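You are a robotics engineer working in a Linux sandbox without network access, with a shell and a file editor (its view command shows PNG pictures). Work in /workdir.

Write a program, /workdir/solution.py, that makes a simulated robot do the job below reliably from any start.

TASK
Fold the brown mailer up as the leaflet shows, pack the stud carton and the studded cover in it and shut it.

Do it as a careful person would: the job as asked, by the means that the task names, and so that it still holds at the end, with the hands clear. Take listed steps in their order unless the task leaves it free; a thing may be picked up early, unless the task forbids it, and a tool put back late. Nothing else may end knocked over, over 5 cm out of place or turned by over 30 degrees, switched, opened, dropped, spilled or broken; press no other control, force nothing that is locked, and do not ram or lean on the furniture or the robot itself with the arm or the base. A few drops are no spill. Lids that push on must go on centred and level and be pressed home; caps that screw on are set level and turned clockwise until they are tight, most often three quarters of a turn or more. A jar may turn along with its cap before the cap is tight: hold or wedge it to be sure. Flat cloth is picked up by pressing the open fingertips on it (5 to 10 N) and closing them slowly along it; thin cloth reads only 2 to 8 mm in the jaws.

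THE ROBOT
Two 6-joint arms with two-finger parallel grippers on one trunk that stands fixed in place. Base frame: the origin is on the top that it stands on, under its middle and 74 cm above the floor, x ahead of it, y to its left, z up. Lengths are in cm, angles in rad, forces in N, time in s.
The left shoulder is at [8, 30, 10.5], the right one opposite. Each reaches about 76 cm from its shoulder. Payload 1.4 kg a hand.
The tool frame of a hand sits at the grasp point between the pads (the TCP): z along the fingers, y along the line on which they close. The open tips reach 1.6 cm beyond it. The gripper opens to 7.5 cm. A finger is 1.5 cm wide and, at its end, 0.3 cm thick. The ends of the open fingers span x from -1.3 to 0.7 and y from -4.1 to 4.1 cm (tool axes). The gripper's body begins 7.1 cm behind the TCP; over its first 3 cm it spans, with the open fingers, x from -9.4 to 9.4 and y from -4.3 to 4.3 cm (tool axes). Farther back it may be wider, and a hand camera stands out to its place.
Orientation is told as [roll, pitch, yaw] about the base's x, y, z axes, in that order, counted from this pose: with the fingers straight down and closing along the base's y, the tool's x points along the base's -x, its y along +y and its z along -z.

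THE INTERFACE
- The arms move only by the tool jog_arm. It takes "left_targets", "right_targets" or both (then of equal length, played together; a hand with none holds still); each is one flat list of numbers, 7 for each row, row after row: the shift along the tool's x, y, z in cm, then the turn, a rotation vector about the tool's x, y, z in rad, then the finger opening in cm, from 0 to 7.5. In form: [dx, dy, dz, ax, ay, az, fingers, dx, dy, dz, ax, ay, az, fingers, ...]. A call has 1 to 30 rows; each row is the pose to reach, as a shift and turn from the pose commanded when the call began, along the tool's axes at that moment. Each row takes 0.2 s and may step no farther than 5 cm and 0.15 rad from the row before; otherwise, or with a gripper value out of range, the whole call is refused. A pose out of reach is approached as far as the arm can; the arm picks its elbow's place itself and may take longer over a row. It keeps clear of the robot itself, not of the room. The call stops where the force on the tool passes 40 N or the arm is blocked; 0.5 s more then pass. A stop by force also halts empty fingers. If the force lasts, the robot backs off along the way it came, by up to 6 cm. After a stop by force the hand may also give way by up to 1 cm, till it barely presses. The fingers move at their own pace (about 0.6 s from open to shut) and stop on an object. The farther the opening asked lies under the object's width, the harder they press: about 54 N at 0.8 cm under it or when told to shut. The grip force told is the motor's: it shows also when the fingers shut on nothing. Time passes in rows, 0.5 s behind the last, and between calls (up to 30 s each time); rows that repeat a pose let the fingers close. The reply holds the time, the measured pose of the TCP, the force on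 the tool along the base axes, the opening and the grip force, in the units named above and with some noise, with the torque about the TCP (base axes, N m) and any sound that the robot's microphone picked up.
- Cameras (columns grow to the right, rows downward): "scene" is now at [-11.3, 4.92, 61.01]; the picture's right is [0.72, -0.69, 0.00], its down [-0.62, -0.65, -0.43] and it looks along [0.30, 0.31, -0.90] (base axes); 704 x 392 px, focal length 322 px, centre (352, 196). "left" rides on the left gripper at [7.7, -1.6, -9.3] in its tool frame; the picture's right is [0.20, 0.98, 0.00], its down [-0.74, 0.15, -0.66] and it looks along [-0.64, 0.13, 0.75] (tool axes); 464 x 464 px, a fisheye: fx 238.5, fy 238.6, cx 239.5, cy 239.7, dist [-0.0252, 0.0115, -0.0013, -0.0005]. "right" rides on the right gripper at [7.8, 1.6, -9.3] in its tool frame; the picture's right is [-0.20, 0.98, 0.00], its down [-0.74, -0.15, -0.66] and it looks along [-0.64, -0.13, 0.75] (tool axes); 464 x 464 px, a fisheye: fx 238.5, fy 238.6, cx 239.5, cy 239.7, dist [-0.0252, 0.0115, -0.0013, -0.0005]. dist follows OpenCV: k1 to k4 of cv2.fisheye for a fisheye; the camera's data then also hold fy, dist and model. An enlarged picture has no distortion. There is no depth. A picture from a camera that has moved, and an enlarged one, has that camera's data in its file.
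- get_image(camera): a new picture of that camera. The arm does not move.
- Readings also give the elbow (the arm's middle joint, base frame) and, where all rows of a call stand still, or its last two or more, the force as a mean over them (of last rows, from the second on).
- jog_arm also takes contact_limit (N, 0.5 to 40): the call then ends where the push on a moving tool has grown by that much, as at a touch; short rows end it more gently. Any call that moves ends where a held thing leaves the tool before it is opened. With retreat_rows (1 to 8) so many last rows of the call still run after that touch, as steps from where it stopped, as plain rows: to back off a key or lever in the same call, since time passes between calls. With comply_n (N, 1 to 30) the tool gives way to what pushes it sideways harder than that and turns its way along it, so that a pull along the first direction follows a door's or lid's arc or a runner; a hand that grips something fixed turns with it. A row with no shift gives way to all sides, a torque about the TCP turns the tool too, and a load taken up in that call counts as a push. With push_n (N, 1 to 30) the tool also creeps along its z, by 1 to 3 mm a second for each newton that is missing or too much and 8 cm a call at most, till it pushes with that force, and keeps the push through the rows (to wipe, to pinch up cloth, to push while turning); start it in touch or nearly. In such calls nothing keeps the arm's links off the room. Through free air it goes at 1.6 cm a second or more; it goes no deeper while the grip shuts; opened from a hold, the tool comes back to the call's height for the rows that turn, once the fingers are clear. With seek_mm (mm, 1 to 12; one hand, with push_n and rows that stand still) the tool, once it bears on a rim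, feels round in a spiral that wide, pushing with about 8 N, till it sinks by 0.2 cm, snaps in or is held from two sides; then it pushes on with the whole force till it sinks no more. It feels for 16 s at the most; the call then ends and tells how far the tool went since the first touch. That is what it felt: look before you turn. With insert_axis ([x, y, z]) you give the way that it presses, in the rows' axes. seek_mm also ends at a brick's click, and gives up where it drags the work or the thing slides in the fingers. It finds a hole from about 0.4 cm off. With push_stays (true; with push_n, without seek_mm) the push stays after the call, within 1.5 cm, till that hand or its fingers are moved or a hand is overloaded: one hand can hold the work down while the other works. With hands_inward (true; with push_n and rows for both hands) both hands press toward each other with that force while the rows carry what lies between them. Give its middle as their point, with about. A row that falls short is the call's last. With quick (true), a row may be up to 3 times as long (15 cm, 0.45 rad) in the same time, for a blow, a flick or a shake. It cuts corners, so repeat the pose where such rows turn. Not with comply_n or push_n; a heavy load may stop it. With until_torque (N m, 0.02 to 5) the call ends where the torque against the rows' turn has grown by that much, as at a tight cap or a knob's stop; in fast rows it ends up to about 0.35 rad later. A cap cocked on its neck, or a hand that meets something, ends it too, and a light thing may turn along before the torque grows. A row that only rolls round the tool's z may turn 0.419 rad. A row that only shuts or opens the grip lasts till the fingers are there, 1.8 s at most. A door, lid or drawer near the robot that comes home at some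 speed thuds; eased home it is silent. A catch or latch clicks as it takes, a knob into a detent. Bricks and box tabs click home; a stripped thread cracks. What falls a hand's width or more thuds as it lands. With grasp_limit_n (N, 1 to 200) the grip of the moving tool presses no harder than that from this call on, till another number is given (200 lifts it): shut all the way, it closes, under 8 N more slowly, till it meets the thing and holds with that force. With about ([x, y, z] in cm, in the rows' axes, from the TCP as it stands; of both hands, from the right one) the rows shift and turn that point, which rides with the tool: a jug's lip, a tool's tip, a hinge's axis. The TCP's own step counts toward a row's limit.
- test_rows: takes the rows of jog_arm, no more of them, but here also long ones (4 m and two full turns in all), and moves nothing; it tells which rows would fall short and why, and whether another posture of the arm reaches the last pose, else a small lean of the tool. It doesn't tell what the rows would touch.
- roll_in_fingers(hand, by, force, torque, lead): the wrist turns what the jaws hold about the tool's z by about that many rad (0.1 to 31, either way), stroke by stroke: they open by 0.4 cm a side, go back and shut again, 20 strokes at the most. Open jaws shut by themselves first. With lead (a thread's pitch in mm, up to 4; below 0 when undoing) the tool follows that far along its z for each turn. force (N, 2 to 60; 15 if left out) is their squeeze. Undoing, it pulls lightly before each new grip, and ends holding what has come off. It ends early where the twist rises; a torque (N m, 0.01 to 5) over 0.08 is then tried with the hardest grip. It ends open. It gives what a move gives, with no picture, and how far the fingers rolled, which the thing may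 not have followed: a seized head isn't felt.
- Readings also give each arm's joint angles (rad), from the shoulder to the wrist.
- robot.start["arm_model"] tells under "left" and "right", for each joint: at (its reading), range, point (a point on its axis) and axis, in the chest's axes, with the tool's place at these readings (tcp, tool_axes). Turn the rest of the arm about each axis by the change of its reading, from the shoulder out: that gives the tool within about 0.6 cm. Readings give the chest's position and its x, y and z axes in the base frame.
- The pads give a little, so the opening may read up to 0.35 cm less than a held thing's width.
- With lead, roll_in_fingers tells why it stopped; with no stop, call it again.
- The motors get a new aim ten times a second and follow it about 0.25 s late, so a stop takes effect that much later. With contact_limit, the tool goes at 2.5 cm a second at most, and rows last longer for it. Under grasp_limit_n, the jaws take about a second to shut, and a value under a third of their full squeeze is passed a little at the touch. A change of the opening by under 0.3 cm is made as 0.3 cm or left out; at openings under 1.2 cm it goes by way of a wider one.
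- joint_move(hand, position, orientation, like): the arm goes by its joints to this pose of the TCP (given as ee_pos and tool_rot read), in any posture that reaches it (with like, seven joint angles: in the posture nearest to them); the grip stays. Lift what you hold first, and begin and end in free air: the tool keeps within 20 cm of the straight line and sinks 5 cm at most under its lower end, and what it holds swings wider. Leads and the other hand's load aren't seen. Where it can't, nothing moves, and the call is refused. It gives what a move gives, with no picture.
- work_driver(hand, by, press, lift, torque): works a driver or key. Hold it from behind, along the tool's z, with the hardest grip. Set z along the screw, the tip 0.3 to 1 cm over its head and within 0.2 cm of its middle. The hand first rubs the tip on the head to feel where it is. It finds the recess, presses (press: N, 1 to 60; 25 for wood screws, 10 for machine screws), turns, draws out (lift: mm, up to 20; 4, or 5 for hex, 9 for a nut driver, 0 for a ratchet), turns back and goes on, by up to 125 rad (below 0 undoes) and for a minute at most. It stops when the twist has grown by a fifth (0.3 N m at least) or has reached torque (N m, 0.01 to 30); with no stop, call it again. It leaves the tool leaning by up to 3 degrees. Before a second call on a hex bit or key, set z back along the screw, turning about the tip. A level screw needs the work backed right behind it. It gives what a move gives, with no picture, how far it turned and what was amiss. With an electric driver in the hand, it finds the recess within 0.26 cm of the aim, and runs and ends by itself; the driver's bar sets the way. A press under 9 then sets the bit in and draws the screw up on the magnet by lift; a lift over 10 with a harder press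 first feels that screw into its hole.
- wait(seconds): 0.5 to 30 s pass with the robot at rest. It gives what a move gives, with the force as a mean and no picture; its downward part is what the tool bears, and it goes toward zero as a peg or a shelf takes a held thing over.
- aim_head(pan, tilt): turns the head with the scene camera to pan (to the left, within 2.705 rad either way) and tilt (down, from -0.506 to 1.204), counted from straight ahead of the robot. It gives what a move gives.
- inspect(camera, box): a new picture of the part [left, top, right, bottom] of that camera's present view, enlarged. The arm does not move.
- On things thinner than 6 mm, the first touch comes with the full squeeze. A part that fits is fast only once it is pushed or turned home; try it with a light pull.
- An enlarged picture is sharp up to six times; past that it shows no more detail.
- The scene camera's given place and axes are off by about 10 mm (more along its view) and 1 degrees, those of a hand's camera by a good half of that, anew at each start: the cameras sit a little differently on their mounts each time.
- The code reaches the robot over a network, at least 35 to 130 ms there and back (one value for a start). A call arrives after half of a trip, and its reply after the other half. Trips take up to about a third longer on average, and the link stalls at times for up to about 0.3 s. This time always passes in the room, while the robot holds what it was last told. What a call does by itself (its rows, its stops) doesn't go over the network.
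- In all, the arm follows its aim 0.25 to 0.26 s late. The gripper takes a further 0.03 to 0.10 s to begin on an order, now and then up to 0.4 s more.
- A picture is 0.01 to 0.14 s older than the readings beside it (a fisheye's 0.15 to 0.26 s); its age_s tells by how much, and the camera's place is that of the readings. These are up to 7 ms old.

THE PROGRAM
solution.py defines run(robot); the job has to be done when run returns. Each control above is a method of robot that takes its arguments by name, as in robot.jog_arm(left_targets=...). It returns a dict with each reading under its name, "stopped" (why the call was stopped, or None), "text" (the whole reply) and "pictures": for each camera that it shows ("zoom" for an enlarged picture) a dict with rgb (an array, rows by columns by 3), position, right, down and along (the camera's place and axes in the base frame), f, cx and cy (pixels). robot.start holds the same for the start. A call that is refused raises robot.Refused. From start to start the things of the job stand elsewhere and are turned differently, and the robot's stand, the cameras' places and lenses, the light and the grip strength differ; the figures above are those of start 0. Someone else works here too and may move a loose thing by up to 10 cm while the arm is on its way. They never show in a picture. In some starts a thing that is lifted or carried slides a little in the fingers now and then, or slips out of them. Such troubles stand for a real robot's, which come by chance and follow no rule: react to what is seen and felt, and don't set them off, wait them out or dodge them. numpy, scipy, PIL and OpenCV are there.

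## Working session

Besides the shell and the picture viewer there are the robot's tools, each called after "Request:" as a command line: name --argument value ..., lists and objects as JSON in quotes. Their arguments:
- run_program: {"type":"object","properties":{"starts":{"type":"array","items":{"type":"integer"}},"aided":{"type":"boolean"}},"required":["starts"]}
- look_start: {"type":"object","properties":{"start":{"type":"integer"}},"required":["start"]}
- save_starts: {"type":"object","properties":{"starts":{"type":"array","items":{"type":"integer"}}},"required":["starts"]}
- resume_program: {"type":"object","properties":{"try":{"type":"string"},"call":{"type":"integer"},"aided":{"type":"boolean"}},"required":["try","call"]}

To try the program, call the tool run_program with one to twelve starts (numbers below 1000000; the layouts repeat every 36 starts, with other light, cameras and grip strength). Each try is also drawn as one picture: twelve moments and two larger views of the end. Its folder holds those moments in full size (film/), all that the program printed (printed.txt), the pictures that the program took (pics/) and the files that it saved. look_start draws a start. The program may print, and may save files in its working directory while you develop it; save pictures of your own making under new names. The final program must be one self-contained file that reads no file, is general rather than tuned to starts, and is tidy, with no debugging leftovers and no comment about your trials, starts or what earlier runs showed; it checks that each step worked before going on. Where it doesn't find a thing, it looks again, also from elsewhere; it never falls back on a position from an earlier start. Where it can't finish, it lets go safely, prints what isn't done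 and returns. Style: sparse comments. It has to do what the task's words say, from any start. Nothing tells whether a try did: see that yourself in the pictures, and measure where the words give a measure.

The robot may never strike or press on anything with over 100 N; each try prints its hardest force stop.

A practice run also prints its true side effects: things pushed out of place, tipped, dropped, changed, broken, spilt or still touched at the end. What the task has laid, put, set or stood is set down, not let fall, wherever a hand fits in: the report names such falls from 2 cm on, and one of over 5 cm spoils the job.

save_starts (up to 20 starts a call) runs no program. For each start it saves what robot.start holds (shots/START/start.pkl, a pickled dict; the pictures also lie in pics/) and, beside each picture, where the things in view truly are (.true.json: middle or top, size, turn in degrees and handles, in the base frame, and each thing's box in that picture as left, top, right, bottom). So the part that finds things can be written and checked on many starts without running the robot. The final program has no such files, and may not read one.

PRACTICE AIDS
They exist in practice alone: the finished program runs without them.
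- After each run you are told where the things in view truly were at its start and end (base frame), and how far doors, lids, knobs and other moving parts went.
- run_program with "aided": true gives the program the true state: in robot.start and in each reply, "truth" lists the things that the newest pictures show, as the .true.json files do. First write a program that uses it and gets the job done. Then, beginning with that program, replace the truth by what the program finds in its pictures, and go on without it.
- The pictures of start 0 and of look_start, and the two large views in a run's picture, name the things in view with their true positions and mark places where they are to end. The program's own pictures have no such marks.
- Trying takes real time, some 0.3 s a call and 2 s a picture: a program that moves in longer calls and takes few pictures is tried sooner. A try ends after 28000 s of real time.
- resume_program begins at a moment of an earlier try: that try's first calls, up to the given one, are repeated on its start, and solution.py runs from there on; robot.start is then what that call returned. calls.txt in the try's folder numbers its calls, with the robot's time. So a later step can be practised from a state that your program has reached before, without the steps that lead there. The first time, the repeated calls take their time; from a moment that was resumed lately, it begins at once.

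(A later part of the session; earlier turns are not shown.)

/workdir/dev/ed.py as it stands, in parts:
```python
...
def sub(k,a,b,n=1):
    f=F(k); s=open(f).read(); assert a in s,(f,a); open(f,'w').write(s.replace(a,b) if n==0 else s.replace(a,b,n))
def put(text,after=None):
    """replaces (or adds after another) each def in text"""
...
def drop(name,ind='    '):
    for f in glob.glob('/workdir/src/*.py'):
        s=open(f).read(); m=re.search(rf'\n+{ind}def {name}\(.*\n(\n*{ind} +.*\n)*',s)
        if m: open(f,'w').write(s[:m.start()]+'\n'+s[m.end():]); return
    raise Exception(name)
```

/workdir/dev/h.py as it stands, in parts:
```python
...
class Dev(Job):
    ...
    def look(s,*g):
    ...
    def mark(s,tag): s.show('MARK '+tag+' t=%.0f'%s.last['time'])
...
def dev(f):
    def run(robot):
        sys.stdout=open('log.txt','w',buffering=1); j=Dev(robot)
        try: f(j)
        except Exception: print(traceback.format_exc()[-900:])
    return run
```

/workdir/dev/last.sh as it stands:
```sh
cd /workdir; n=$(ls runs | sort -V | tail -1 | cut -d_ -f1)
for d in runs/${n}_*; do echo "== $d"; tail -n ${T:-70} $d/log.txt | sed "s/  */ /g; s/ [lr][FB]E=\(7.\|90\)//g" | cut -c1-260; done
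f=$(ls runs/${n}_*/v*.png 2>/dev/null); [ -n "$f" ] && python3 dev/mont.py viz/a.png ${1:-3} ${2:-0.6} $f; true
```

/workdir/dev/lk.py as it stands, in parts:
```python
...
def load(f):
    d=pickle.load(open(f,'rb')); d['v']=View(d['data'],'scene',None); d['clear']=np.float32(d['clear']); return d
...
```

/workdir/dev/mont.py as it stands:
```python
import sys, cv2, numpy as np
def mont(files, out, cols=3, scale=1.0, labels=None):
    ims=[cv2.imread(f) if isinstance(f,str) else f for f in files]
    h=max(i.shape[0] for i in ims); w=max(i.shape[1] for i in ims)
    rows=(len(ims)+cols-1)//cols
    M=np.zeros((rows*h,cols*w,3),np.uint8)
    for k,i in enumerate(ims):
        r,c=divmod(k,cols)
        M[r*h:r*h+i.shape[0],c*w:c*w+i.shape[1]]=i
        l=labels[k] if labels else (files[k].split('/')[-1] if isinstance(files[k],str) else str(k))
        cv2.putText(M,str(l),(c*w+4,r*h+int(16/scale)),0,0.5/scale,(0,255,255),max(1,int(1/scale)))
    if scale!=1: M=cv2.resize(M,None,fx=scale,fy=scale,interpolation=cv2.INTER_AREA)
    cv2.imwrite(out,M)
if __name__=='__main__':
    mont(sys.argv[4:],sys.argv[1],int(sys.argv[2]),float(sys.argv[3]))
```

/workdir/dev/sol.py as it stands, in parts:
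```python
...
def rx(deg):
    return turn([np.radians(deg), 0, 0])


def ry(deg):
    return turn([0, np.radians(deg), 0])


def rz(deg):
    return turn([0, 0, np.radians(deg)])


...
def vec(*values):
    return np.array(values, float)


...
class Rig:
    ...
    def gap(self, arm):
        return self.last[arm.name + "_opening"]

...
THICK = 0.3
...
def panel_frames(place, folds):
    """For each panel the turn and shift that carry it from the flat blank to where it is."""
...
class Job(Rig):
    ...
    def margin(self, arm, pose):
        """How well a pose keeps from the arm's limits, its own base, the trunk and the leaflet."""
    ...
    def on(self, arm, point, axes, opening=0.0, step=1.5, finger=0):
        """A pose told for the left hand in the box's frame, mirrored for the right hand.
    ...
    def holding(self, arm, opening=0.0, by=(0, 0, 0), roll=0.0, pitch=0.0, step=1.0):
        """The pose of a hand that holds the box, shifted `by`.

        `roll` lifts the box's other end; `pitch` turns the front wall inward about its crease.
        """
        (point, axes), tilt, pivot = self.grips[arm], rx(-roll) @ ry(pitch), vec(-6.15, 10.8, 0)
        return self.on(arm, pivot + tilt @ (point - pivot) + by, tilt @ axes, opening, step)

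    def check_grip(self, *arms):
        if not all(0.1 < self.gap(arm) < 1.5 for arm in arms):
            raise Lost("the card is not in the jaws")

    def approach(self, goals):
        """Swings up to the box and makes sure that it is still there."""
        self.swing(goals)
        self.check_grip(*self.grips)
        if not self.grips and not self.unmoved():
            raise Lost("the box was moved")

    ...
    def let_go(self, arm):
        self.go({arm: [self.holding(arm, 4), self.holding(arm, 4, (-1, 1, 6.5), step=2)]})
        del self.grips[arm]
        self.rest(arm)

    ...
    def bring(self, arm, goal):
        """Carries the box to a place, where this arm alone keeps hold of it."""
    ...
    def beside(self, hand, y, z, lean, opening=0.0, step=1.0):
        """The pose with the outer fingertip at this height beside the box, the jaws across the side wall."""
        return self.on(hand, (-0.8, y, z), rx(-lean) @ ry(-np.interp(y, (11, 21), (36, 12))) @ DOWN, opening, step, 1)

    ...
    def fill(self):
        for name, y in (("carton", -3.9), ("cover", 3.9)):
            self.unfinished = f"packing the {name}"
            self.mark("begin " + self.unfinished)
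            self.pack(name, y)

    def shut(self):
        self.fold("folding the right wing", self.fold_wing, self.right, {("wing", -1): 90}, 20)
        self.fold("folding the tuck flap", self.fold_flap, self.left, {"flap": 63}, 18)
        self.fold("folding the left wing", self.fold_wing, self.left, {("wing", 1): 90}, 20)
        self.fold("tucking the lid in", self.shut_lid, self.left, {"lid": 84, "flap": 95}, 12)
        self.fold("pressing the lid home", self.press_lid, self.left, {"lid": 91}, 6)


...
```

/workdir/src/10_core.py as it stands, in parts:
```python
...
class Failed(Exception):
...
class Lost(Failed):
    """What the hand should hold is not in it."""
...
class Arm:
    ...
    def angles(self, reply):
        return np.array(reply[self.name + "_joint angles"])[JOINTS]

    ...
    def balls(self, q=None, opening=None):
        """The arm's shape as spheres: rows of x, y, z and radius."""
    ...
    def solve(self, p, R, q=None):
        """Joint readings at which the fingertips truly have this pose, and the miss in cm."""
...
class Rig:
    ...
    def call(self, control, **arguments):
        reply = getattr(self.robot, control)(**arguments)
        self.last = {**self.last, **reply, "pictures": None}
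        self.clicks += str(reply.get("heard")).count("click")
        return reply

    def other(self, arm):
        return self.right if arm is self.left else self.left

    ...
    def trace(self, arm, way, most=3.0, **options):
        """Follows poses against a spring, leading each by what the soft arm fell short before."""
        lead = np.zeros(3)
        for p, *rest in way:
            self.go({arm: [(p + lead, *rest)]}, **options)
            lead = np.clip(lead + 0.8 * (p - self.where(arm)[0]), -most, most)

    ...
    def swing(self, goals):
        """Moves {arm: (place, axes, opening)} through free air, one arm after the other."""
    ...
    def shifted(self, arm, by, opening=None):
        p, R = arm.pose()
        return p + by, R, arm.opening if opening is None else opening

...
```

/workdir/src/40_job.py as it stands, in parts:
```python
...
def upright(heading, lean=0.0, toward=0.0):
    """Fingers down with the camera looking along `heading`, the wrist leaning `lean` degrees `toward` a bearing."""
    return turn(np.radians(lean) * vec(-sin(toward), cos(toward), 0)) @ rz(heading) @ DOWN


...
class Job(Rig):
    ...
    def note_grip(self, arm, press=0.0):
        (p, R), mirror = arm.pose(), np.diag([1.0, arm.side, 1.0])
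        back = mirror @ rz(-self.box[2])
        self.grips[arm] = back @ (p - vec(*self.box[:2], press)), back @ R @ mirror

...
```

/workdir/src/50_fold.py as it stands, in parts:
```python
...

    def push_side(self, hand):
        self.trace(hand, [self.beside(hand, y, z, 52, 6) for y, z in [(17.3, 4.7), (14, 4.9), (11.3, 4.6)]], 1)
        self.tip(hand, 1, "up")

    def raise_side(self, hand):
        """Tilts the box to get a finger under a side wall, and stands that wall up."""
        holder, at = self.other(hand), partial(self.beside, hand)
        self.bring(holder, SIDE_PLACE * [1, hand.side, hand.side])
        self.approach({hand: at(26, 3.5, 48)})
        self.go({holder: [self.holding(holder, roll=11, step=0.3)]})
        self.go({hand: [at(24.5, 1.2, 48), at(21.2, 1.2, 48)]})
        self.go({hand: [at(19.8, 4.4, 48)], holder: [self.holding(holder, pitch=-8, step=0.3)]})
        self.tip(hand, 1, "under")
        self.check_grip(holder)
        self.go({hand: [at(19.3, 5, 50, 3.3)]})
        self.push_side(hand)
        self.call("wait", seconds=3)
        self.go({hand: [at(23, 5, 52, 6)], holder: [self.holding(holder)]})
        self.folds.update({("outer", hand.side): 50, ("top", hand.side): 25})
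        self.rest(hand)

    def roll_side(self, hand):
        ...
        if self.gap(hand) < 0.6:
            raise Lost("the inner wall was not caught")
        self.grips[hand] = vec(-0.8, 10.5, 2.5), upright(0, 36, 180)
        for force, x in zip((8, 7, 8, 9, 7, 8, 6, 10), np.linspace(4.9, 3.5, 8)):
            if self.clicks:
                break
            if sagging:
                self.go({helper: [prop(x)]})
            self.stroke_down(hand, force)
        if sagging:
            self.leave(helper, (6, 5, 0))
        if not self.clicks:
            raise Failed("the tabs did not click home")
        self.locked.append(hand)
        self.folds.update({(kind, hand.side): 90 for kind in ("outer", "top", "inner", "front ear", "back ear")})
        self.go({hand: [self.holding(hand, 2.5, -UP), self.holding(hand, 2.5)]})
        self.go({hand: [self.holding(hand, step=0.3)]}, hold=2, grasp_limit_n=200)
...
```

Request:
resume_program --try "080_start4" --call 323 --aided true

```text
start 4: the program ran to its end; ended at 677 s after 12 calls; force stops 0; side effects: spares box left back ear is still touched; spares box right roll is still touched; picture: runs/081_start4/film.png
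truly, at the start (base frame, cm): brown mailer middle [22.8, 8.7, 0.2], turned 63.0 degrees; stud carton middle [27.4, 37.9, 1.0], turned -33.0 degrees; brown mailer inside top [22.4, 8.9, 0.3], turned 63.0 degrees; studded cover middle [10.5, 47.9, 0.9], turned 165.0 degrees; brown mailer right inner wall middle [32.2, 27.0, 0.2], turned to 0.0 degrees (shut 90.0, open 0.0); brown mailer right wall top middle [30.7, 24.1, 0.2], turned to 0.0 degrees (shut 90.0, open 0.0); brown mailer right outer wall middle [29.1, 21.1, 0.2], turned to 0.0 degrees (shut 90.0, open 0.0); brown mailer right front ear middle [36.9, 16.3, 0.2], turned to -0.0 degrees (shut 90.0, open 0.0); brown mailer right back ear middle [20.7, 24.6, 0.2], turned to 0.0 degrees (shut 90.0, open 0.0); brown mailer front wall middle [31.0, 4.5, 0.2], turned to 0.0 degrees (shut 90.0, open 0.0); brown mailer left front ear middle [24.8, -7.2, 0.2], turned to -0.0 degrees (shut 90.0, open 0.0); brown mailer right lid wing middle [11.9, 27.7, 0.2], turned to 0.0 degrees (shut 90.0, open 0.0); brown mailer back wall middle [14.6, 12.9, 0.2], turned to -0.0 degrees (shut 90.0, open 0.0); brown mailer left inner wall middle [13.4, -9.7, 0.2], turned to 0.0 degrees (shut 90.0, open 0.0); brown mailer left wall top middle [14.9, -6.7, 0.2], turned to 0.0 degrees (shut 90.0, open 0.0); brown mailer left outer wall middle [16.5, -3.7, 0.2], turned to 0.0 degrees (shut 90.0, open 0.0)
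truly, at the end (base frame, cm): brown mailer middle [27.3, 7.1, 0.2], turned -80.0 degrees; stud carton middle [27.4, 37.9, 1.0], turned -33.0 degrees; brown mailer inside top [27.7, 7.2, 0.3], turned -80.0 degrees; brown mailer left back ear middle [28.8, 17.8, 3.1], turned to 95.0 degrees (shut 90.0, open 0.0); brown mailer right wall top middle [29.2, -3.3, 6.4], turned to 70.5 degrees (shut 90.0, open 0.0); brown mailer left outer wall middle [25.0, 19.8, 2.4], turned to 46.3 degrees (shut 90.0, open 0.0); brown mailer right inner wall middle [29.1, -2.8, 3.5], turned to 106.5 degrees (shut 90.0, open 0.0); brown mailer right outer wall middle [29.3, -3.6, 3.2], turned to 89.7 degrees (shut 90.0, open 0.0); brown mailer right front ear middle [25.6, -3.9, 3.3], turned to 89.5 degrees (shut 90.0, open 0.0); brown mailer left wall top middle [24.5, 22.1, 4.9], turned to 13.1 degrees (shut 90.0, open 0.0); brown mailer left front ear middle [21.7, 17.1, 3.3], turned to 82.6 degrees (shut 90.0, open 0.0); brown mailer left inner wall middle [24.2, 23.7, 7.8], turned to 1.2 degrees (shut 90.0, open 0.0); brown mailer right lid wing middle [35.7, -3.5, 12.4], turned to 0.8 degrees (shut 90.0, open 0.0); brown mailer left lid wing middle [31.4, 20.0, 12.4], turned to 0.5 degrees (shut 90.0, open 0.0); brown mailer back wall middle [33.4, 8.2, 3.2], turned to 89.8 degrees (shut 90.0, open 0.0); brown mailer front wall middle [21.0, 5.9, 3.2], turned to 85.8 degrees (shut 90.0, open 0.0)
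truly, parts that move: brown mailer right inner wall turns from 90 (shut) to 0 (open) degrees: 0 at the start, 0 to 110.2 on the way, 106.5 at the end; brown mailer right wall top turns from 90 (shut) to 0 (open) degrees: 0 at the start, 0 to 99.3 on the way, 70.5 at the end; brown mailer right outer wall turns from 90 (shut) to 0 (open) degrees: 0 at the start, 0 to 90.4 on the way, 89.7 at the end; brown mailer right front ear turns from 90 (shut) to 0 (open) degrees: -0 at the start, -0 to 90.1 on the way, 89.5 at the end; brown mailer right back ear turns from 90 (shut) to 0 (open) degrees: 0 at the start, 0 to 98.9 on the way, 89.6 at the end; brown mailer front wall turns from 90 (shut) to 0 (open) degrees: 0 at the start, 0 to 89.3 on the way, 85.8 at the end; brown mailer left front ear turns from 90 (shut) to 0 (open) degrees: -0 at the start, -0 to 85.9 on the way, 82.6 at the end; brown mailer right lid wing turns from 90 (shut) to 0 (open) degrees: 0 at the start, 0 to 0.9 on the way, 0.8 at the end
```

```bash
cd /workdir; bash dev/last.sh 2 1 | sed 's/ l[FW][ET]=[0-9]*//g'
```

```text
== runs/081_start4
61 61 62 [22.91 9.29 21.52 3.7 ] [24.99 1.78 22.22 3.7 ]
 [324] TIGHT arms 0.2 trunk 7.4 own 10.8
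[324] 1.7 ff 0.1 c0 tip [-0.93 10.99 1.32] F[-0.4, -3.3, -1.2] op 1.75 box [27.3 7.1 10. ] FW=86 BW=90 lBE=95 lOW=46 rOW=90 rWT=70 rIW=108
 [325] TIGHT arms -0.3 trunk 7.3 own 10.8
[325] 2.5 ff 0.1 c0 tip [-0.7 11.04 1.47] F[-0.5, -3.0, -0.1] op 2.54 box [27.3 7.1 10. ] FW=86 BW=90 lBE=95 lOW=46 rOW=90 rWT=70 rIW=108
 [326] TIGHT arms -1.1 trunk 7.0 own 10.8
[326] 4 ff 0.1 c0 tip [-0.65 10.91 1.5 ] F[-0.2, -2.6, 0.0] op 3.98 box [27.3 7.1 10. ] FW=86 BW=90 lBE=95 lOW=46 rOW=90 rWT=70 rIW=108
[327] wait ff 0.0 c0 tip [-0.6 10.85 1.55] F[0.1, -1.9, -1.2] op 3.98 box [27.3 7.1 10. ] FW=86 BW=90 lBE=95 lOW=46 rOW=90 rWT=70 rIW=108
 [330] TIGHT arms -0.6 trunk 7.2 own 10.8
[330] out ff 0.1 c0 tip [-0.67 11.53 9.79] F[1.7, 2.4, -1.9] op 3.98 box [27.3 7.1 10. ] FW=86 BW=90 lBE=95 lOW=46 rOW=90 rWT=70 rIW=108
 [331] TIGHT arms 0.2 trunk 8.6 own 10.3
 [332] TIGHT arms 0.3 trunk 12.3 own 10.8
[332] 6.5 ff 0.1 c0 tip [-1.16 10.35 6.51] F[-0.3, -0.7, 2.3] op 5.47 box [27.3 7.1 10. ] FW=86 BW=90 lBE=95 lOW=46 rOW=90 rWT=70 rIW=107
 [333] TIGHT arms 1.4 trunk 12.3 own 10.8
[333] 5.5 ff 0.0 c0 tip [-1.19 10.39 6.47] F[3.3, 3.9, 10.3] op 5.47 box [27.3 7.1 10. ] FW=86 BW=90 lBE=95 lOW=46 rOW=90 rWT=70 rIW=107
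 [334] TIGHT arms 1.2 trunk 12.3 own 10.8
[334] 4.5 ff 0.2 c0 tip [-1.14 10.33 6.48] F[2.2, 2.4, 15.0] op 5.45 box [27.3 7.1 10. ] FW=86 BW=90 lBE=95 lOW=46 rOW=90 rWT=70 rIW=107
 [335] TIGHT arms 1.1 trunk 12.3 own 10.8
[335] 3.5 ff 0.0 c0 tip [-1.16 10.34 6.44] F[2.5, 2.9, 18.6] op 5.47 box [27.3 7.1 10. ] FW=86 BW=90 lBE=95 lOW=46 rOW=90 rWT=70 rIW=106
```

View /workdir/viz/a.png

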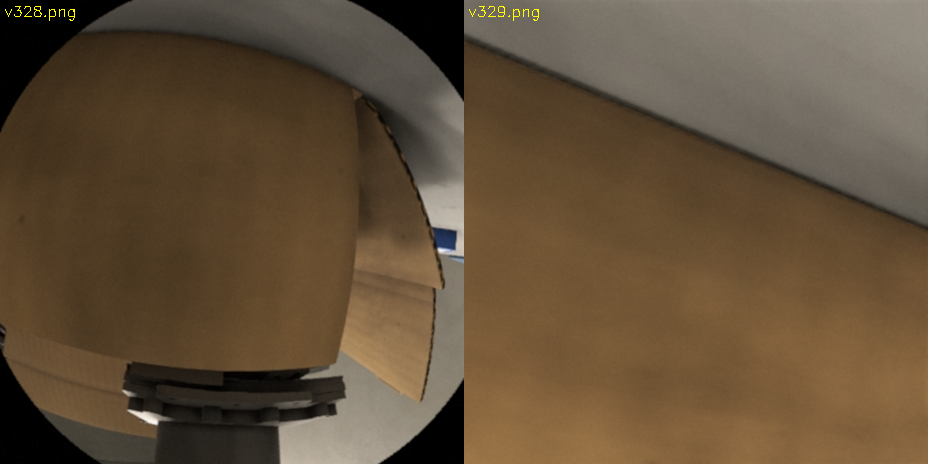

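```bash
cd /workdir; ls -t viz | head -60 | tr '\n' ' '; cat dev/rect.py; ls runs | head -30 | tr '\n' ' '; ls runs/00[1-6]*/pics | head -60 | tr '\n' ' '; grep -n "slot\|tab" dev/fake.py | head
```

```text
a.png b.png import json, cv2, numpy as np, glob
def load(f):
    c=json.load(open(f[:-4]+'.json')); c['bgr']=cv2.imread(f); c['rgb']=c['bgr'][...,::-1].copy()
    for k in ['position','right','down','along']: c[k]=np.array(c[k])
    return c
def proj(c,P):
    d=np.asarray(P,float)-c['position']
    x,y,z=d@c['right'],d@c['down'],d@c['along']
    if c.get('model')=='fisheye':
        r=np.hypot(x,y); th=np.arctan2(r,z); k=c['dist']
        td=th*(1+k[0]*th**2+k[1]*th**4+k[2]*th**6+k[3]*th**8)
        s=td/np.maximum(r,1e-9)
        return np.stack([c['cx']+c['f']*x*s,c['cy']+c['fy']*y*s],-1)
    z=np.maximum(z,1e-3)
    return np.stack([c['cx']+c['f']*x/z,c['cy']+c['f']*y/z],-1)
def rect(cams,o,u,v,W,H,res):
    a,b=np.meshgrid(np.arange(int(W/res))*res,np.arange(int(H/res))*res)
    P=np.array(o)+a[...,None]*np.array(u)+b[...,None]*np.array(v)
    out=np.zeros(a.shape+(3,),np.uint8)
    for c in cams:
        q=(proj(c,P)-0.5).astype(np.float32)
        im=cv2.remap(c['bgr'],q[...,0],q[...,1],cv2.INTER_LINEAR)
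        h,w=c['bgr'].shape[:2]
        m=(q[...,0]>0)&(q[...,0]<w-1)&(q[...,1]>0)&(q[...,1]<h-1)
        out[m]=im[m]
    return out
002_start0 004_start1 005_start5 006_start5 007_start5 008_start5 009_start0 010_start0 011_start0 012_start0 013_start0 014_start0 015_start0 016_start0 016_start13 016_start25 016_start49 017_start0 018_start0 019_start0 019_start8 020_start0 021_start0 021_start13 022_start13 023_start13 024_start13 025_start13 026_start13 027_start13 runs/002_start0/pics: 000_left.json 000_left.png 000_right.json 000_right.png 000_scene.json 000_scene.png  runs/004_start1/pics: 000_left.json 000_left.png 000_right.json 000_right.png 000_scene.json 000_scene.png 002_scene.json 002_scene.png 004_scene.json 004_scene.png 006_zoom.json 006_zoom.png 007_zoom.json 007_zoom.png 008_zoom.json 008_zoom.png 010_scene.json 010_scene.png 011_zoom.json 011_zoom.png 013_scene.json 013_scene.png  runs/005_start5/pics: 000_left.json 000_left.png 000_right.json 000_right.png 000_scene.json 000_scene.png 002_scene.json 002_scene.png 004_scene.json 004_scene.png 005_zoom.json 005_zoom.png 006_zoom.json 006_zoom.png 007_zoom.json 007_zoom.png 008_zoom.json 008_zoom.png 009_zoom.json 009_zoom.png 010_zoom.json 010_zoom.png 011_zoom.json 011_zoom.png 012_zoom.json 012_zoom.png 013_zoom.json 47:        s.m=m=mujoco.MjModel.from_xml_string(f'<mujoco><option timestep=".002" integrator="implicitfast" cone="elliptic" impratio="3"/><default><geom solref=".004 1" solimp=".95 .99 .001"/><default class="card"><geom density="90" friction="{mu}" rgba=".8 .62 .42 1"/></default></default><asset>{"".join(mesh)}</asset><worldbody>'+B((-30,-70,-3),(edge,80,0),f'name="table" friction=".7" rgba=".62 .62 .64 1"')+f'<geom name="trunk" type="cylinder" size=".03 .06" pos="0 0 .06" contype="2" conaffinity="0"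 rgba=".1 .1 .1 1"/><geom type="plane" pos="0 0 -.74" size="3 3 1" rgba=".5 .5 .5 1"/>{body}</worldbody><equality>{eq}</equality><actuator>{act}</actuator></mujoco>')
```

```bash
cd /workdir; grep -al "click" runs/*/log.txt runs/*/printed.txt 2>/dev/null; for f in $(grep -al "click" runs/*/log.txt runs/*/printed.txt | head -6); do echo == $f; grep -a -B9 -A2 "heard" $f | sed 's/  */ /g; s/ [lr][FB]E=[0-9]*//g' | cut -c1-170 | head -16; done
```

```text
runs/050_start13/log.txt
runs/051_start13/log.txt
runs/052_start13/log.txt
runs/063_start13/log.txt
runs/064_start14/log.txt
runs/064_start33/log.txt
runs/076_start4/log.txt
runs/077_start4/log.txt
== runs/050_start13/log.txt
 [90.0, 70.5, 109.5, 83.5, 89.2] 40.5 []
[229] ease tip [-0.87 10.55 3.29] F[-1.0, 1.8, -2.0] op 1.37 box [ 27.7 -8.5 -17. ] tilt 1 FW=83 BW=89 lOW=89 lWT=72 lIW=102
 [89.4, 71.6, 102.1, 83.4, 89.0] 0.0 []
[230] 6 tip [-0.9 10.42 3.31] F[-1.3, -0.6, 1.0] op 0.98 box [ 27.7 -8.7 -17. ] FW=83 BW=89 lOW=90 lWT=69 lIW=109
 [89.9, 69.4, 108.8, 83.3, 88.7] 8.1 []
[234] held tip [-6.29 6.64 2.74] F[-3.5, -0.8, 0.5] op 0.22 box [ 27.6 -8.7 -18. ] FW=90 BW=83 lOW=90 lWT=70 lIW=110
[234] front tip [-1.47 10.56 3.35] F[-0.5, -0.5, 0.5] op 0.94 box [ 27.6 -8.7 -18. ] FW=90 BW=83 lOW=90 lWT=70 lIW=110
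 [90.0, 69.5, 110.5, 90.1, 83.4] 5.1 []
 [235] TIGHT arms 4.9 trunk 9.2
 [235] TXT ['heard: click, click']
[235] down tip [-0.42 10.4 1.36] F[-2.4, 1.3, 9.2] op 0.94 box [ 27.8 -9. -18. ] FW=90 BW=88 lOW=90 lWT=81 lIW=100
 [89.8, 80.9, 99.5, 90.1, 87.5] 4.9 ['heard']
[236] open tip [-0.75 10.53 3.04] F[-0.2, -0.1, -1.9] op 1.34 box [ 27.8 -8.9 -18. ] FW=90 BW=88 lOW=90 lWT=81 lIW=99
 [89.6, 80.6, 98.7, 90.1, 87.6] 0.1 ['heard']
[237] 6 tip [-0.8 10.5 3.06] F[-0.7, -0.1, -0.1] op 0.96 box [ 27.8 -8.9 -18. ] FW=90 BW=88 lOW=90 lWT=81 lIW=100
 [89.7, 80.8, 99.5, 90.1, 87.7] 4.3 ['heard']
== runs/051_start13/log.txt
[228] full tip [-0.79 10.34 2.94] F[-1.2, 1.3, -0.8] op 0.86 box [ 27.3 -8.5 -16. ] tilt 1 FW=84 BW=90 lOW=90 lWT=70 lIW=110
 [90.0, 70.5, 109.6, 83.6, 90.0] 40.7
[229] ease tip [-0.92 10.59 3.75] F[-0.7, 0.6, -2.5] op 1.27 box [ 27.6 -8.4 -17. ] tilt 3 FW=83 BW=90 lOW=90 lWT=71 lIW=104
 [89.6, 70.6, 104.2, 83.4, 89.9] 0.9
[230] 6 tip [-0.92 10.59 3.75] F[-0.4, -1.5, -0.3] op 0.91 box [ 27.6 -8.7 -17. ] FW=83 BW=88 lOW=90 lWT=69 lIW=111
 [90.0, 68.8, 111.2, 83.3, 88.2] 7.2
 [231] TXT ['heard: click, click']
[231] down tip [ 0.1 10.18 2.27] F[-3.7, 4.2, 11.6] op 0.96 box [ 27.8 -9.1 -18. ] FW=88 BW=90 lOW=90 lWT=80 lIW=100
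 [89.8, 80.2, 100.1, 87.7, 89.7] 9.3
== runs/052_start13/log.txt
[236] MARK carried t=564 box [27. 6.9 8. ] FW=88 BW=90 lOW=90 lWT=80 lIW=100
[238] rolled box [27. 7.3 8. ] tilt 10 FW=88 BW=90 lOW=90 lWT=80 lIW=100
[241] under box [27.3 6.9 8. ] tilt 2 FW=88 BW=90 lOW=90 rOW=14 lWT=80 rWT=10 lIW=100 rIW=9
[242] up tip [-0.53 11.93 3.33] F[2.0, -3.9, 2.4] op 6.02 box [27.6 7.9 10. ] tilt 1 FW=88 BW=90 lOW=90 rOW=90 lWT=80 rWT=42 lIW=100 rIW=9
[243] caged tip [-0.26 11.31 4.21] F[-1.6, -5.8, 0.1] op 5.74 box [27.6 7.9 10. ] tilt 1 FW=88 BW=90 lOW=90 rOW=90 lWT=80 rWT=64 lIW=100 rIW=10
[245] backed tip [-0.2 10.37 3.69] F[-0.2, -2.6, 3.4] op 4.75 box [27.5 7.7 9. ] FW=88 BW=90 lOW=90 rOW=90 lWT=80 rWT=99 lIW=101 rIW=20
[246] low tip [-0.1 10.42 2.08] F[0.0, 1.6, 7.4] op 2.35 box [27.4 7.7 9. ] FW=88 BW=90 lOW=90 rOW=90 lWT=80 rWT=98 lIW=101 rIW=61
[247] squeezed tip [-0.06 10.3 2.12] F[0.1, 2.4, 8.4] op 0.86 box [27.5 7.7 9. ] FW=87 BW=90 lOW=90 rOW=90 lWT=80 rWT=71 lIW=101 rIW=109
[249] light 6.6 tip [-1.03 10.41 3.18] F[-1.2, -1.6, 0.9] op 0.94 box [27.4 7.2 9. ] FW=87 BW=90 lOW=90 rOW=90 lWT=79 rWT=70 lIW=101 rIW=110
 [250] TXT ['heard: click, click']
[250] slid 2 tip [-0.4 10.26 0.88] F[-1.8, -2.4, 10.6] op 0.94 box [27.4 7.3 9. ] FW=89 BW=90 lOW=90 rOW=90 lWT=79 rWT=82 lIW=101 rIW=98
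[252] held 27.2 tip [-1.06 10.45 1.78] F[-1.1, -0.2, 0.3] op 0.89 box [27.4 7.2 9. ] FW=89 BW=90 lOW=90 rOW=90 lWT=79 rWT=82 lIW=101 rIW=98
== runs/063_start13/log.txt
[318] caged tip [-0.26 11.23 4.98] F[-0.5, 4.7, 0.3] op 5.71 box [ 28.6 -7.7 -13. ] FW=89 BW=71 lOW=90 lWT=54 lIW=14
[320] free box [ 28.6 -7.9 -13. ] FW=87 BW=71 lOW=90 lWT=54 lIW=12
[322] propped tip [6.54 8.53 6.89] F[3.6, -1.9, -0.4] op 0.0 box [ 27.9 -8.1 -17. ] FW=83 BW=85 lOW=90 lWT=56 lIW=10
[323] backed tip [-0.26 10.34 4.42] F[0.0, 3.7, 1.7] op 4.73 box [ 27.9 -8.3 -17. ] FW=84 BW=85 lOW=90 lWT=87 lIW=29
[324] low tip [-0.05 10.19 2.58] F[-0.5, -2.0, 3.5] op 2.21 box [ 27.9 -8.3 -17. ] FW=85 BW=85 lOW=90 lWT=93 lIW=68
[325] squeezed tip [-0.09 9.4 2.72] F[-1.1, -2.5, 4.8] op 0.86 box [ 28.1 -9.1 -14. ] tilt 2 FW=83 BW=90 lOW=90 lWT=71 lIW=110
[327] light 9.5 tip [-0.95 10.52 3.75] F[-0.9, -0.3, 1.0] op 0.96 box [ 27.9 -7.3 -13. ] tilt 2 FW=83 BW=87 lOW=90 lWT=69 lIW=109
[328] slid 0 tip [-0.28 10.22 1.87] F[-3.0, 3.5, 11.2] op 0.96 box [ 28.1 -7.6 -13. ] FW=84 BW=88 lOW=90 lWT=78 lIW=102
[330] light 4.6 tip [-0.82 10.43 3.82] F[0.1, 0.5, 0.2] op 0.96 box [ 27.9 -7.4 -12. ] FW=84 BW=88 lOW=90 lWT=78 lIW=103
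 [331] TXT ['heard: click, click']
[331] slid 2 tip [-0.13 10.2 1.5 ] F[-1.6, 1.3, 8.2] op 0.96 box [ 27.9 -7.6 -13. ] FW=88 BW=88 lOW=90 lWT=81 lIW=100
[333] held 56.6 tip [-0.83 10.48 2.5 ] F[-0.4, -1.3, -0.1] op 0.86 box [ 28. -7.4 -13. ] FW=88 BW=88 lOW=90 lWT=80 lIW=100
== runs/064_start14/log.txt
[370] caged tip [-0.74 11.1 4.43] F[-0.9, 3.7, -0.3] op 5.73 box [27.2 -6.6 -8. ] FW=89 BW=84 lOW=90 lWT=76 lIW=103
[372] free box [27.1 -6.6 -8. ] FW=84 BW=84 lOW=90 lWT=76 lIW=103
[374] propped tip [6.38 8.58 7.9 ] F[4.5, -1.7, 0.0] op 0.0 box [ 26.5 -6.6 -11. ] FW=84 BW=84 lOW=90 lWT=76 lIW=103
[375] backed tip [-0.75 11.22 3.33] F[-0.3, 3.4, -1.8] op 4.74 box [ 26.5 -6.6 -11. ] FW=84 BW=84 lOW=90 lWT=76 lIW=103
[376] low tip [-1.02 11.39 0.88] F[1.8, -3.2, -0.4] op 2.32 box [ 26.4 -6.7 -11. ] FW=84 BW=84 lOW=90 lWT=76 lIW=103
[377] squeezed tip [-1.17 10.85 1.11] F[0.4, -2.7, 0.4] op 0.85 box [ 26.4 -6.7 -10. ] FW=84 BW=84 lOW=90 lWT=76 lIW=104
[379] light 21.6 tip [-0.91 10.53 3.8 ] F[-0.2, -0.6, 0.5] op 0.9 box [26.4 -6.7 -9. ] FW=84 BW=84 lOW=90 lWT=76 lIW=105
[380] slid 0 tip [0.37 9.66 3.59] F[-7.7, 2.7, 21.9] op 0.92 box [ 27.3 -7.5 -11. ] FW=84 BW=89 lOW=90 lWT=76 lIW=105
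[382] light 6.4 tip [-0.91 10.59 3.84] F[-0.6, 0.4, 0.6] op 0.94 box [ 27.2 -6.7 -10. ] FW=84 BW=89 lOW=90 lWT=76 lIW=104
 [383] TXT ['heard: click, click']
[383] slid 2 tip [ 0.21 10. 1.77] F[-2.0, 1.0, 9.8] op 1.01 box [ 27.3 -7.3 -12. ] FW=87 BW=89 lOW=90 lWT=80 lIW=100
[385] held clicks 2 tip [-0.89 10.42 2.47] F[-0.6, 0.4, -0.3] op 0.9 box [ 27.4 -6.9 -11. ] FW=87 BW=90 lOW=90 lWT=80 lIW=101
== runs/064_start33/log.txt
```

```bash
cd /workdir; cat > /tmp/t1.py <<'E'
import sys; sys.path[:0]=['/workdir/dev','/workdir']
from h import *
class R: start=pickle.load(open('/workdir/shots/4/start.pkl','rb'))
j=Job(R); self=j
def clear(a,b):
    return (cdist(a[:,:3],b[:,:3])-a[:,3:]-b[:,3]).min()
hand,helper=j.right,j.left
for box in [(27,7,8),(28,4,4),(29,7,8),(27,7,0),(27,3,0),(27,10,14)]:
  j.box=vec(*box)
  out=[]
  for lean in (42,50,58):
    for bend,tilt in ((93,0),(93,6)):
        def ear(angle, bend, opening=0.0, up=0.0, step=1.0):
            R, t = panel_frames((0, 0, 0), {"back": angle, ("back ear", 1): bend})["back ear", 1]
            axes = rx(-tilt)@ry(90 - angle) @ rz(bend-90) @ upright(0, lean, 180)
            return self.on(helper, R @ vec(9 + up, 13.6 + 0.3 * max(up, 0), THICK / 2) + t, axes, opening, step)
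        H=helper.balls(helper.solve(*ear(90,bend)[:2])[0],0)
        c=min(clear(H,hand.balls(hand.solve(*p[:2])[0],p[2])) for p in [j.beside(hand,11.1,3.5,0,4.7),j.beside(hand,10.5,1.5,0,0),j.beside(hand,10.5,3.5,0,0)])
        loc=(H[:36,:3]-[*box[:2],0])@rz(box[2])
        out.append(f"{lean}/{tilt}: c{c:.1f} m{j.margin(helper,ear(90,bend)):.1f} lid{6-(loc[:,0]+H[:36,3]).max():.1f} z{(H[35,2]-H[35,3]):.1f}")
  print(box,' | '.join(out))
E
python3 /tmp/t1.py
```

```text
(27, 7, 8) 42/0: c-0.1 m4.0 lid-0.2 z4.6 | 42/6: c2.0 m4.0 lid-0.2 z4.9 | 50/0: c-0.5 m4.0 lid1.5 z2.6 | 50/6: c1.5 m4.0 lid1.5 z2.8 | 58/0: c0.6 m3.9 lid2.7 z0.5 | 58/6: c2.0 m3.7 lid2.7 z0.8
(28, 4, 4) 42/0: c0.1 m3.9 lid-0.2 z4.6 | 42/6: c2.2 m3.9 lid-0.2 z4.9 | 50/0: c-0.3 m4.0 lid1.5 z2.6 | 50/6: c1.6 m4.0 lid1.5 z2.8 | 58/0: c0.6 m4.0 lid2.7 z0.5 | 58/6: c2.1 m4.0 lid2.7 z0.8
(29, 7, 8) 42/0: c0.6 m3.9 lid-0.2 z4.6 | 42/6: c2.7 m4.0 lid-0.2 z4.9 | 50/0: c0.3 m4.0 lid1.5 z2.6 | 50/6: c2.2 m4.0 lid1.5 z2.8 | 58/0: c1.2 m4.0 lid2.7 z0.5 | 58/6: c2.7 m3.8 lid2.7 z0.8
(27, 7, 0) 42/0: c0.9 m3.8 lid-0.2 z4.6 | 42/6: c3.0 m4.0 lid-0.2 z4.9 | 50/0: c-0.2 m4.0 lid1.5 z2.6 | 50/6: c1.9 m4.0 lid1.5 z2.8 | 58/0: c-0.0 m3.5 lid2.7 z0.5 | 58/6: c1.8 m3.0 lid2.7 z0.8
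(27, 3, 0) 42/0: c0.0 m3.9 lid-0.2 z4.6 | 42/6: c2.1 m3.9 lid-0.2 z4.9 | 50/0: c-0.8 m4.0 lid1.5 z2.6 | 50/6: c1.3 m4.0 lid1.5 z2.8 | 58/0: c-0.2 m4.0 lid2.7 z0.5 | 58/6: c1.5 m4.0 lid2.7 z0.8
(27, 10, 14) 42/0: c0.1 m4.0 lid-0.2 z4.6 | 42/6: c2.2 m4.0 lid-0.2 z4.9 | 50/0: c0.1 m4.0 lid1.5 z2.6 | 50/6: c1.8 m3.9 lid1.5 z2.8 | 58/0: c1.5 m4.0 lid2.7 z0.5 | 58/6: c2.6 m3.4 lid2.7 z0.8
```

```bash
cd /workdir; cat > /tmp/e.py <<'E'
import sys; sys.path.insert(0,'/workdir/dev')
from ed import *
drop('push_side'); drop('stroke_down')
sub('50','''        self.push_side(hand)
        self.call("wait", seconds=3)''','''        self.trace(hand, [at(17.3, 4.7, 52, 6), at(14, 4.9, 52, 6), at(11.3, 4.6, 52, 6)], 1)
        self.tip(hand, 1, "up")
        self.call("wait", seconds=3)''')
put('''
    def back_ear(self, hand, back, bend=93, opening=0.0, up=0.0, step=1.0):
        """The pose that holds a back ear from above, with the back wall and the ear at these angles."""
        R, t = panel_frames((0, 0, 0), {"back": back, ("back ear", 1): bend})["back ear", 1]
        axes = ry(90 - back) @ rz(bend - 90) @ upright(0, 50, 180)
        return self.on(hand, R @ vec(9 + up, 13.6 + 0.3 * up, THICK / 2) + t, axes, opening, step)

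    def right_back(self, hand):
        """Changes over to a back ear and holds the sagging back wall upright by it, for the side wall to close."""
        ear = partial(self.back_ear, hand, self.folds["back"])
        self.let_go(hand)
        self.swing({hand: ear(80, 4, 7)})
        self.go({hand: [ear(80, 4), ear(80, step=0.4)]}, hold=2)
        self.check_grip(hand)
        self.go({hand: [ear(), self.back_ear(hand, 86)]})
        self.tip(hand, 0, "ear")
        self.note_grip(hand)

    def roll_side(self, hand):
        """One finger holds the outer wall upright, the other rolls the inner wall over, and both press it home."""
        helper, at = self.other(hand), partial(self.beside, hand)
        self.bring(helper, SIDE_PLACE * [1, hand.side, hand.side])
        self.approach({hand: at(24, 3.3, 52, 3.3)})
        self.clicks = 0
        self.trace(hand, [at(18.5, 3.3, 52, 3.3), at(14.5, 3.5, 52, 6), at(11.3, 4.6, 52, 6)], 1)
        self.tip(hand, 1, "up")
        self.go({hand: [at(11, 4.5, 33, 5.7, 0.5)]})
        self.tip(hand, 1, "caged")
        if not self.locked:
            self.right_back(helper)
        self.go({hand: [at(11.1, 4.5, 14, 5.6, 0.5), at(11.1, 3.3, 4, 4.7, 0.5)]})
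        self.tip(hand, 1, "backed")
        if not self.locked:
            self.go({helper: [self.back_ear(helper, 90)]})
        self.go({hand: [at(11.1, 2.2, 0, 3.5, 0.3)]})
        self.call("wait", seconds=6)
        self.tip(hand, 1, "low")
        self.go({hand: [at(11.1, 1.4, 0, 2.3, 0.3), at(10.5, 1.5, 0, 0, 0.3)]}, hold=2)
        self.tip(hand, 1, "squeezed")
        if not 0.6 < self.gap(hand) < 1.3:
            raise Lost("the inner wall was not caught")
        self.grips[hand] = vec(-0.8, 10.5, 3.8), upright(0, 36, 180)
        self.seat_tabs(hand)
        self.locked.append(hand)
        self.folds.update({(kind, hand.side): 90 for kind in ("outer", "top", "inner", "front ear", "back ear")}, back=89)
        self.go({hand: [self.holding(hand)]}, hold=2)
        self.let_go(helper)

    def seat_tabs(self, hand):
        """Slides the lightly shut jaws down the doubled wall till its tabs click into the floor."""
        light = 0.8
        for _ in range(8):
            self.go({hand: [self.shifted(hand, 0, 1.3), self.holding(hand, 1.3, step=0.5)]}, hold=1)
            if self.clicks:
                return
            self.go({hand: [self.holding(hand, light)]}, hold=3)
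            squeeze = self.last[hand.name + "_finger_force"]
            self.tip(hand, 0, f"light {light:.2f} {squeeze}")
            self.go({hand: [self.holding(hand, light, (-0.7, 0.3, -4.2), step=0.25)]}, hold=2)
            self.tip(hand, 0, f"slid {self.clicks}")
            self.go({hand: [self.holding(hand, light, -2.2 * UP)]})
            light += np.clip((squeeze - 9) / 100, -0.1, 0.1)
        raise Failed("the tabs did not click home")
''',after='raise_side')
E
python3 /tmp/e.py; grep -n "    def " src/50_fold.py; cat >> /tmp/t1.py <<'E'
print()
for box in [(27,-7,-8),(29,-7,-8),(29,-10,-14)]:
  j.box=vec(*box)
  for g in [(vec(-0.8, 10.5, 3.8), upright(0, 36, 180)),SIDE_GRIP]:
    H=j.right.balls(j.right.solve(*j.on(j.right,*g)[:2])[0],0)
    print(box,[round(clear(H,j.left.balls(j.left.solve(*p[:2])[0],p[2])),1) for p in [j.beside(j.left,11.1,3.3,4,4.7),j.beside(j.left,11.1,2.2,0,3.5),j.beside(j.left,10.5,1.5,0,0),j.beside(j.left,10.5,3.8,0,0)]])
E
python3 /tmp/t1.py | tail -6
```

```text
2:    def clasp(self, arm, name, point, heading, folds, opening=0.0, step=1.0, flip=1):
9:    def raise_front(self, hand):
11:        def wall(angle, opening=0.0, shift=(0, 0, 0), step=1.0):
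15:        def flap(z, step=2.5):
43:    def crease_front(self, hand):
53:    def raise_back(self, hand):
55:        def wall(angle, bend, z, opening=0.0, out=0.0, step=1.0):
84:    def fold_ears(self, hand):
89:            def at(angle, up=0.0, step=1.0):
103:    def beside(self, hand, y, z, lean, opening=0.0, step=1.0):
107:    def raise_side(self, hand):
125:    def back_ear(self, hand, back, bend=93, opening=0.0, up=0.0, step=1.0):
131:    def right_back(self, hand):
142:    def roll_side(self, hand):
172:    def seat_tabs(self, hand):
(27, -7, -8) [np.float64(1.1), np.float64(0.4), np.float64(1.8), np.float64(1.6)]
(27, -7, -8) [np.float64(2.8), np.float64(2.0), np.float64(3.0), np.float64(3.2)]
(29, -7, -8) [np.float64(1.9), np.float64(1.2), np.float64(2.6), np.float64(2.3)]
(29, -7, -8) [np.float64(3.2), np.float64(2.5), np.float64(3.5), np.float64(3.6)]
(29, -10, -14) [np.float64(2.2), np.float64(1.4), np.float64(2.7), np.float64(2.7)]
(29, -10, -14) [np.float64(4.0), np.float64(3.2), np.float64(4.1), np.float64(4.4)]
```

```bash
cd /workdir; cat > solution.py <<'E'
import sys; sys.path.insert(0,'/workdir/dev')
from h import *
def main(j):
    self=j
    for hand in (self.right, self.left):
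        j.mark('roll'); self.roll_side(hand); j.look()
    j.fill(); j.mark('filled'); j.shut(); j.mark('done')
run=dev(main)
E
```

```text
(no output)
```

Request:
resume_program --try "077_start4" --call 301 --aided true

```text
start 4: the program ran to its end; ended at 653 s after 17 calls; force stops 0; side effects: spares box left back ear is still touched; spares box right side is still touched; spares box right inner is still touched; picture: runs/082_start4/film.png
truly, at the start (base frame, cm): brown mailer middle [22.8, 8.7, 0.2], turned 63.0 degrees; stud carton middle [27.4, 37.9, 1.0], turned -33.0 degrees; brown mailer inside top [22.4, 8.9, 0.3], turned 63.0 degrees; studded cover middle [10.5, 47.9, 0.9], turned 165.0 degrees; brown mailer right inner wall middle [32.2, 27.0, 0.2], turned to 0.0 degrees (shut 90.0, open 0.0); brown mailer right wall top middle [30.7, 24.1, 0.2], turned to 0.0 degrees (shut 90.0, open 0.0); brown mailer right outer wall middle [29.1, 21.1, 0.2], turned to 0.0 degrees (shut 90.0, open 0.0); brown mailer right front ear middle [36.9, 16.3, 0.2], turned to -0.0 degrees (shut 90.0, open 0.0); brown mailer right back ear middle [20.7, 24.6, 0.2], turned to 0.0 degrees (shut 90.0, open 0.0); brown mailer front wall middle [31.0, 4.5, 0.2], turned to 0.0 degrees (shut 90.0, open 0.0); brown mailer left front ear middle [24.8, -7.2, 0.2], turned to -0.0 degrees (shut 90.0, open 0.0); brown mailer right lid wing middle [11.9, 27.7, 0.2], turned to 0.0 degrees (shut 90.0, open 0.0); brown mailer back wall middle [14.6, 12.9, 0.2], turned to -0.0 degrees (shut 90.0, open 0.0); brown mailer left inner wall middle [13.4, -9.7, 0.2], turned to 0.0 degrees (shut 90.0, open 0.0); brown mailer left wall top middle [14.9,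 -6.7, 0.2], turned to 0.0 degrees (shut 90.0, open 0.0); brown mailer left outer wall middle [16.5, -3.7, 0.2], turned to 0.0 degrees (shut 90.0, open 0.0)
truly, at the end (base frame, cm): brown mailer middle [26.7, 7.6, 0.2], turned -83.0 degrees; stud carton middle [27.4, 37.9, 1.0], turned -33.0 degrees; brown mailer inside top [27.0, 7.6, 0.3], turned -83.0 degrees; studded cover middle [10.5, 47.9, 0.9], turned 165.0 degrees; brown mailer right inner wall middle [27.9, -2.1, 3.5], turned to 96.6 degrees (shut 90.0, open 0.0); brown mailer right outer wall middle [28.0, -3.2, 3.2], turned to 89.9 degrees (shut 90.0, open 0.0); brown mailer left back ear middle [28.7, 18.2, 3.1], turned to 94.6 degrees (shut 90.0, open 0.0); brown mailer right wall top middle [28.0, -2.8, 6.4], turned to 74.3 degrees (shut 90.0, open 0.0); brown mailer right front ear middle [24.4, -3.3, 3.2], turned to 89.6 degrees (shut 90.0, open 0.0); brown mailer right back ear middle [31.4, -2.4, 3.1], turned to 89.6 degrees (shut 90.0, open 0.0); brown mailer left outer wall middle [25.0, 20.4, 2.4], turned to 46.2 degrees (shut 90.0, open 0.0); brown mailer left wall top middle [24.7, 22.7, 4.9], turned to 13.0 degrees (shut 90.0, open 0.0); brown mailer left inner wall middle [24.5, 24.3, 7.8], turned to 1.2 degrees (shut 90.0, open 0.0); brown mailer left lid wing middle [31.2, 20.2, 12.4], turned to 0.5 degrees (shut 90.0, open 0.0); brown mailer right lid wing middle [34.3, -3.5, 12.4], turned to 0.8 degrees (shut 90.0, open 0.0); brown mailer back wall middle [32.7, 8.4, 3.2], turned to 90.1 degrees (shut 90.0, open 0.0)
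truly, parts that move: brown mailer right inner wall turns from 90 (shut) to 0 (open) degrees: 0 at the start, 0 to 96.6 on the way, 96.6 at the end; brown mailer right wall top turns from 90 (shut) to 0 (open) degrees: 0 at the start, 0 to 99.4 on the way, 74.3 at the end; brown mailer right outer wall turns from 90 (shut) to 0 (open) degrees: 0 at the start, 0 to 92.7 on the way, 89.9 at the end; brown mailer right front ear turns from 90 (shut) to 0 (open) degrees: -0 at the start, -0 to 107.7 on the way, 89.6 at the end; brown mailer right back ear turns from 90 (shut) to 0 (open) degrees: 0 at the start, 0 to 99 on the way, 89.6 at the end; brown mailer front wall turns from 90 (shut) to 0 (open) degrees: 0 at the start, 0 to 90 on the way, 89.1 at the end; brown mailer left front ear turns from 90 (shut) to 0 (open) degrees: -0 at the start, -0 to 109.1 on the way, 83.1 at the end; brown mailer right lid wing turns from 90 (shut) to 0 (open) degrees: 0 at the start, 0 to 0.9 on the way, 0.8 at the end
```

```bash
cd /workdir; T=140 bash dev/last.sh 4 0.4 | sed 's/ moved \[[^]]*\]//; s/ [lr]OW=90//g; s/ [lr]IW=\(99\|10[01]\)//g; s/ [lr][FB]E=8.//g' | cut -c1-190
```

```text
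== runs/082_start4
[301] MARK roll t=606 box [27.3 7.2 9. ] FW=89 BW=70 lOW=46 rOW=48 lWT=13 rWT=10
[303] LOOK 0.011 err [0.21 0.22 0.05] FW=90/89 BW=72/70 0.2s
[307] up tip [-0.3 12.91 3.52] F[2.7, -6.3, 1.5] op 5.94 box [27. 7.8 10. ] FW=89 BW=70 rBE=94 lOW=46 lWT=13 rWT=31 rIW=9
[308] caged tip [ 0.18 11.42 5.11] F[-0.7, -4.4, 1.0] op 5.63 box [27. 7.8 10. ] FW=89 BW=70 rBE=99 lOW=46 lWT=13 rWT=53 rIW=13
[313] ear tip [ 3.17 10.74 3.15] F[2.8, 0.0, 0.3] op 0.22 box [26.8 7.6 7. ] FW=89 BW=70 lBE=94 lOW=46 lWT=13 rWT=56 rIW=10
 [314] TIGHT arms 1.5 trunk 7.1 own 11.1
[314] backed tip [ 0.05 10.25 4.21] F[-0.1, -1.8, 0.9] op 4.66 box [26.7 7.5 7. ] FW=89 BW=70 lBE=94 lOW=46 lWT=13 rWT=99 rIW=16
 [315] TIGHT arms 1.6 trunk 7.1 own 10.0
 [316] TIGHT arms 0.5 trunk 7.1 own 10.0
[317] low tip [ 0.12 10.23 3.41] F[-1.0, -2.1, 2.9] op 3.38 box [26.7 7.5 7. ] FW=89 BW=70 lBE=94 lOW=46 lWT=13 rWT=99 rIW=40
 [318] TIGHT arms 0.6 trunk 7.1 own 10.0
[318] squeezed tip [ 0.06 10.18 2.67] F[-0.5, -1.1, 5.7] op 1.4 box [26.7 7.6 7. ] FW=89 BW=70 lBE=95 lOW=46 lWT=13 rWT=74 rIW=96
Traceback (most recent call last):
 File "/workdir/dev/h.py", line 110, in run
 try: f(j)
 ~^^^
 File "solution.py", line 6, in main
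 j.mark('roll'); self.roll_side(hand); j.look()
 ~~~~~~~~~~~~~~^^^^^^
 File "/workdir/dev/sol.py", line 1299, in roll_side
 raise Lost("the inner wall was not caught")
sol.Lost: the inner wall was not caught
```

```bash
cd /workdir; cat > /tmp/e.py <<'E'
import sys; sys.path.insert(0,'/workdir/dev')
from ed import *
sub('50','''at(10.5, 1.5, 0, 0, 0.3)]}, hold=2)
''','''at(10.5, 1.5, 0, 0, 0.3)]}, hold=4)
        if self.gap(hand) > 1:
            self.call("wait", seconds=2)
''')
E
python3 /tmp/e.py; cat > dev/v.sh <<'E'
T=${T:-140} bash /workdir/dev/last.sh ${1:-4} ${2:-0.4} | sed 's/ moved \[[^]]*\]//; s/ [lr]OW=90//g; s/ [lr]IW=\(99\|10[01]\)//g; s/ [lr][FB]E=8.//g; s/\[ /[/g' | grep -av 'Traceback\|h.py"\|try: f(j)\|\^\^' | cut -c1-190
E
```

```text
(no output)
```

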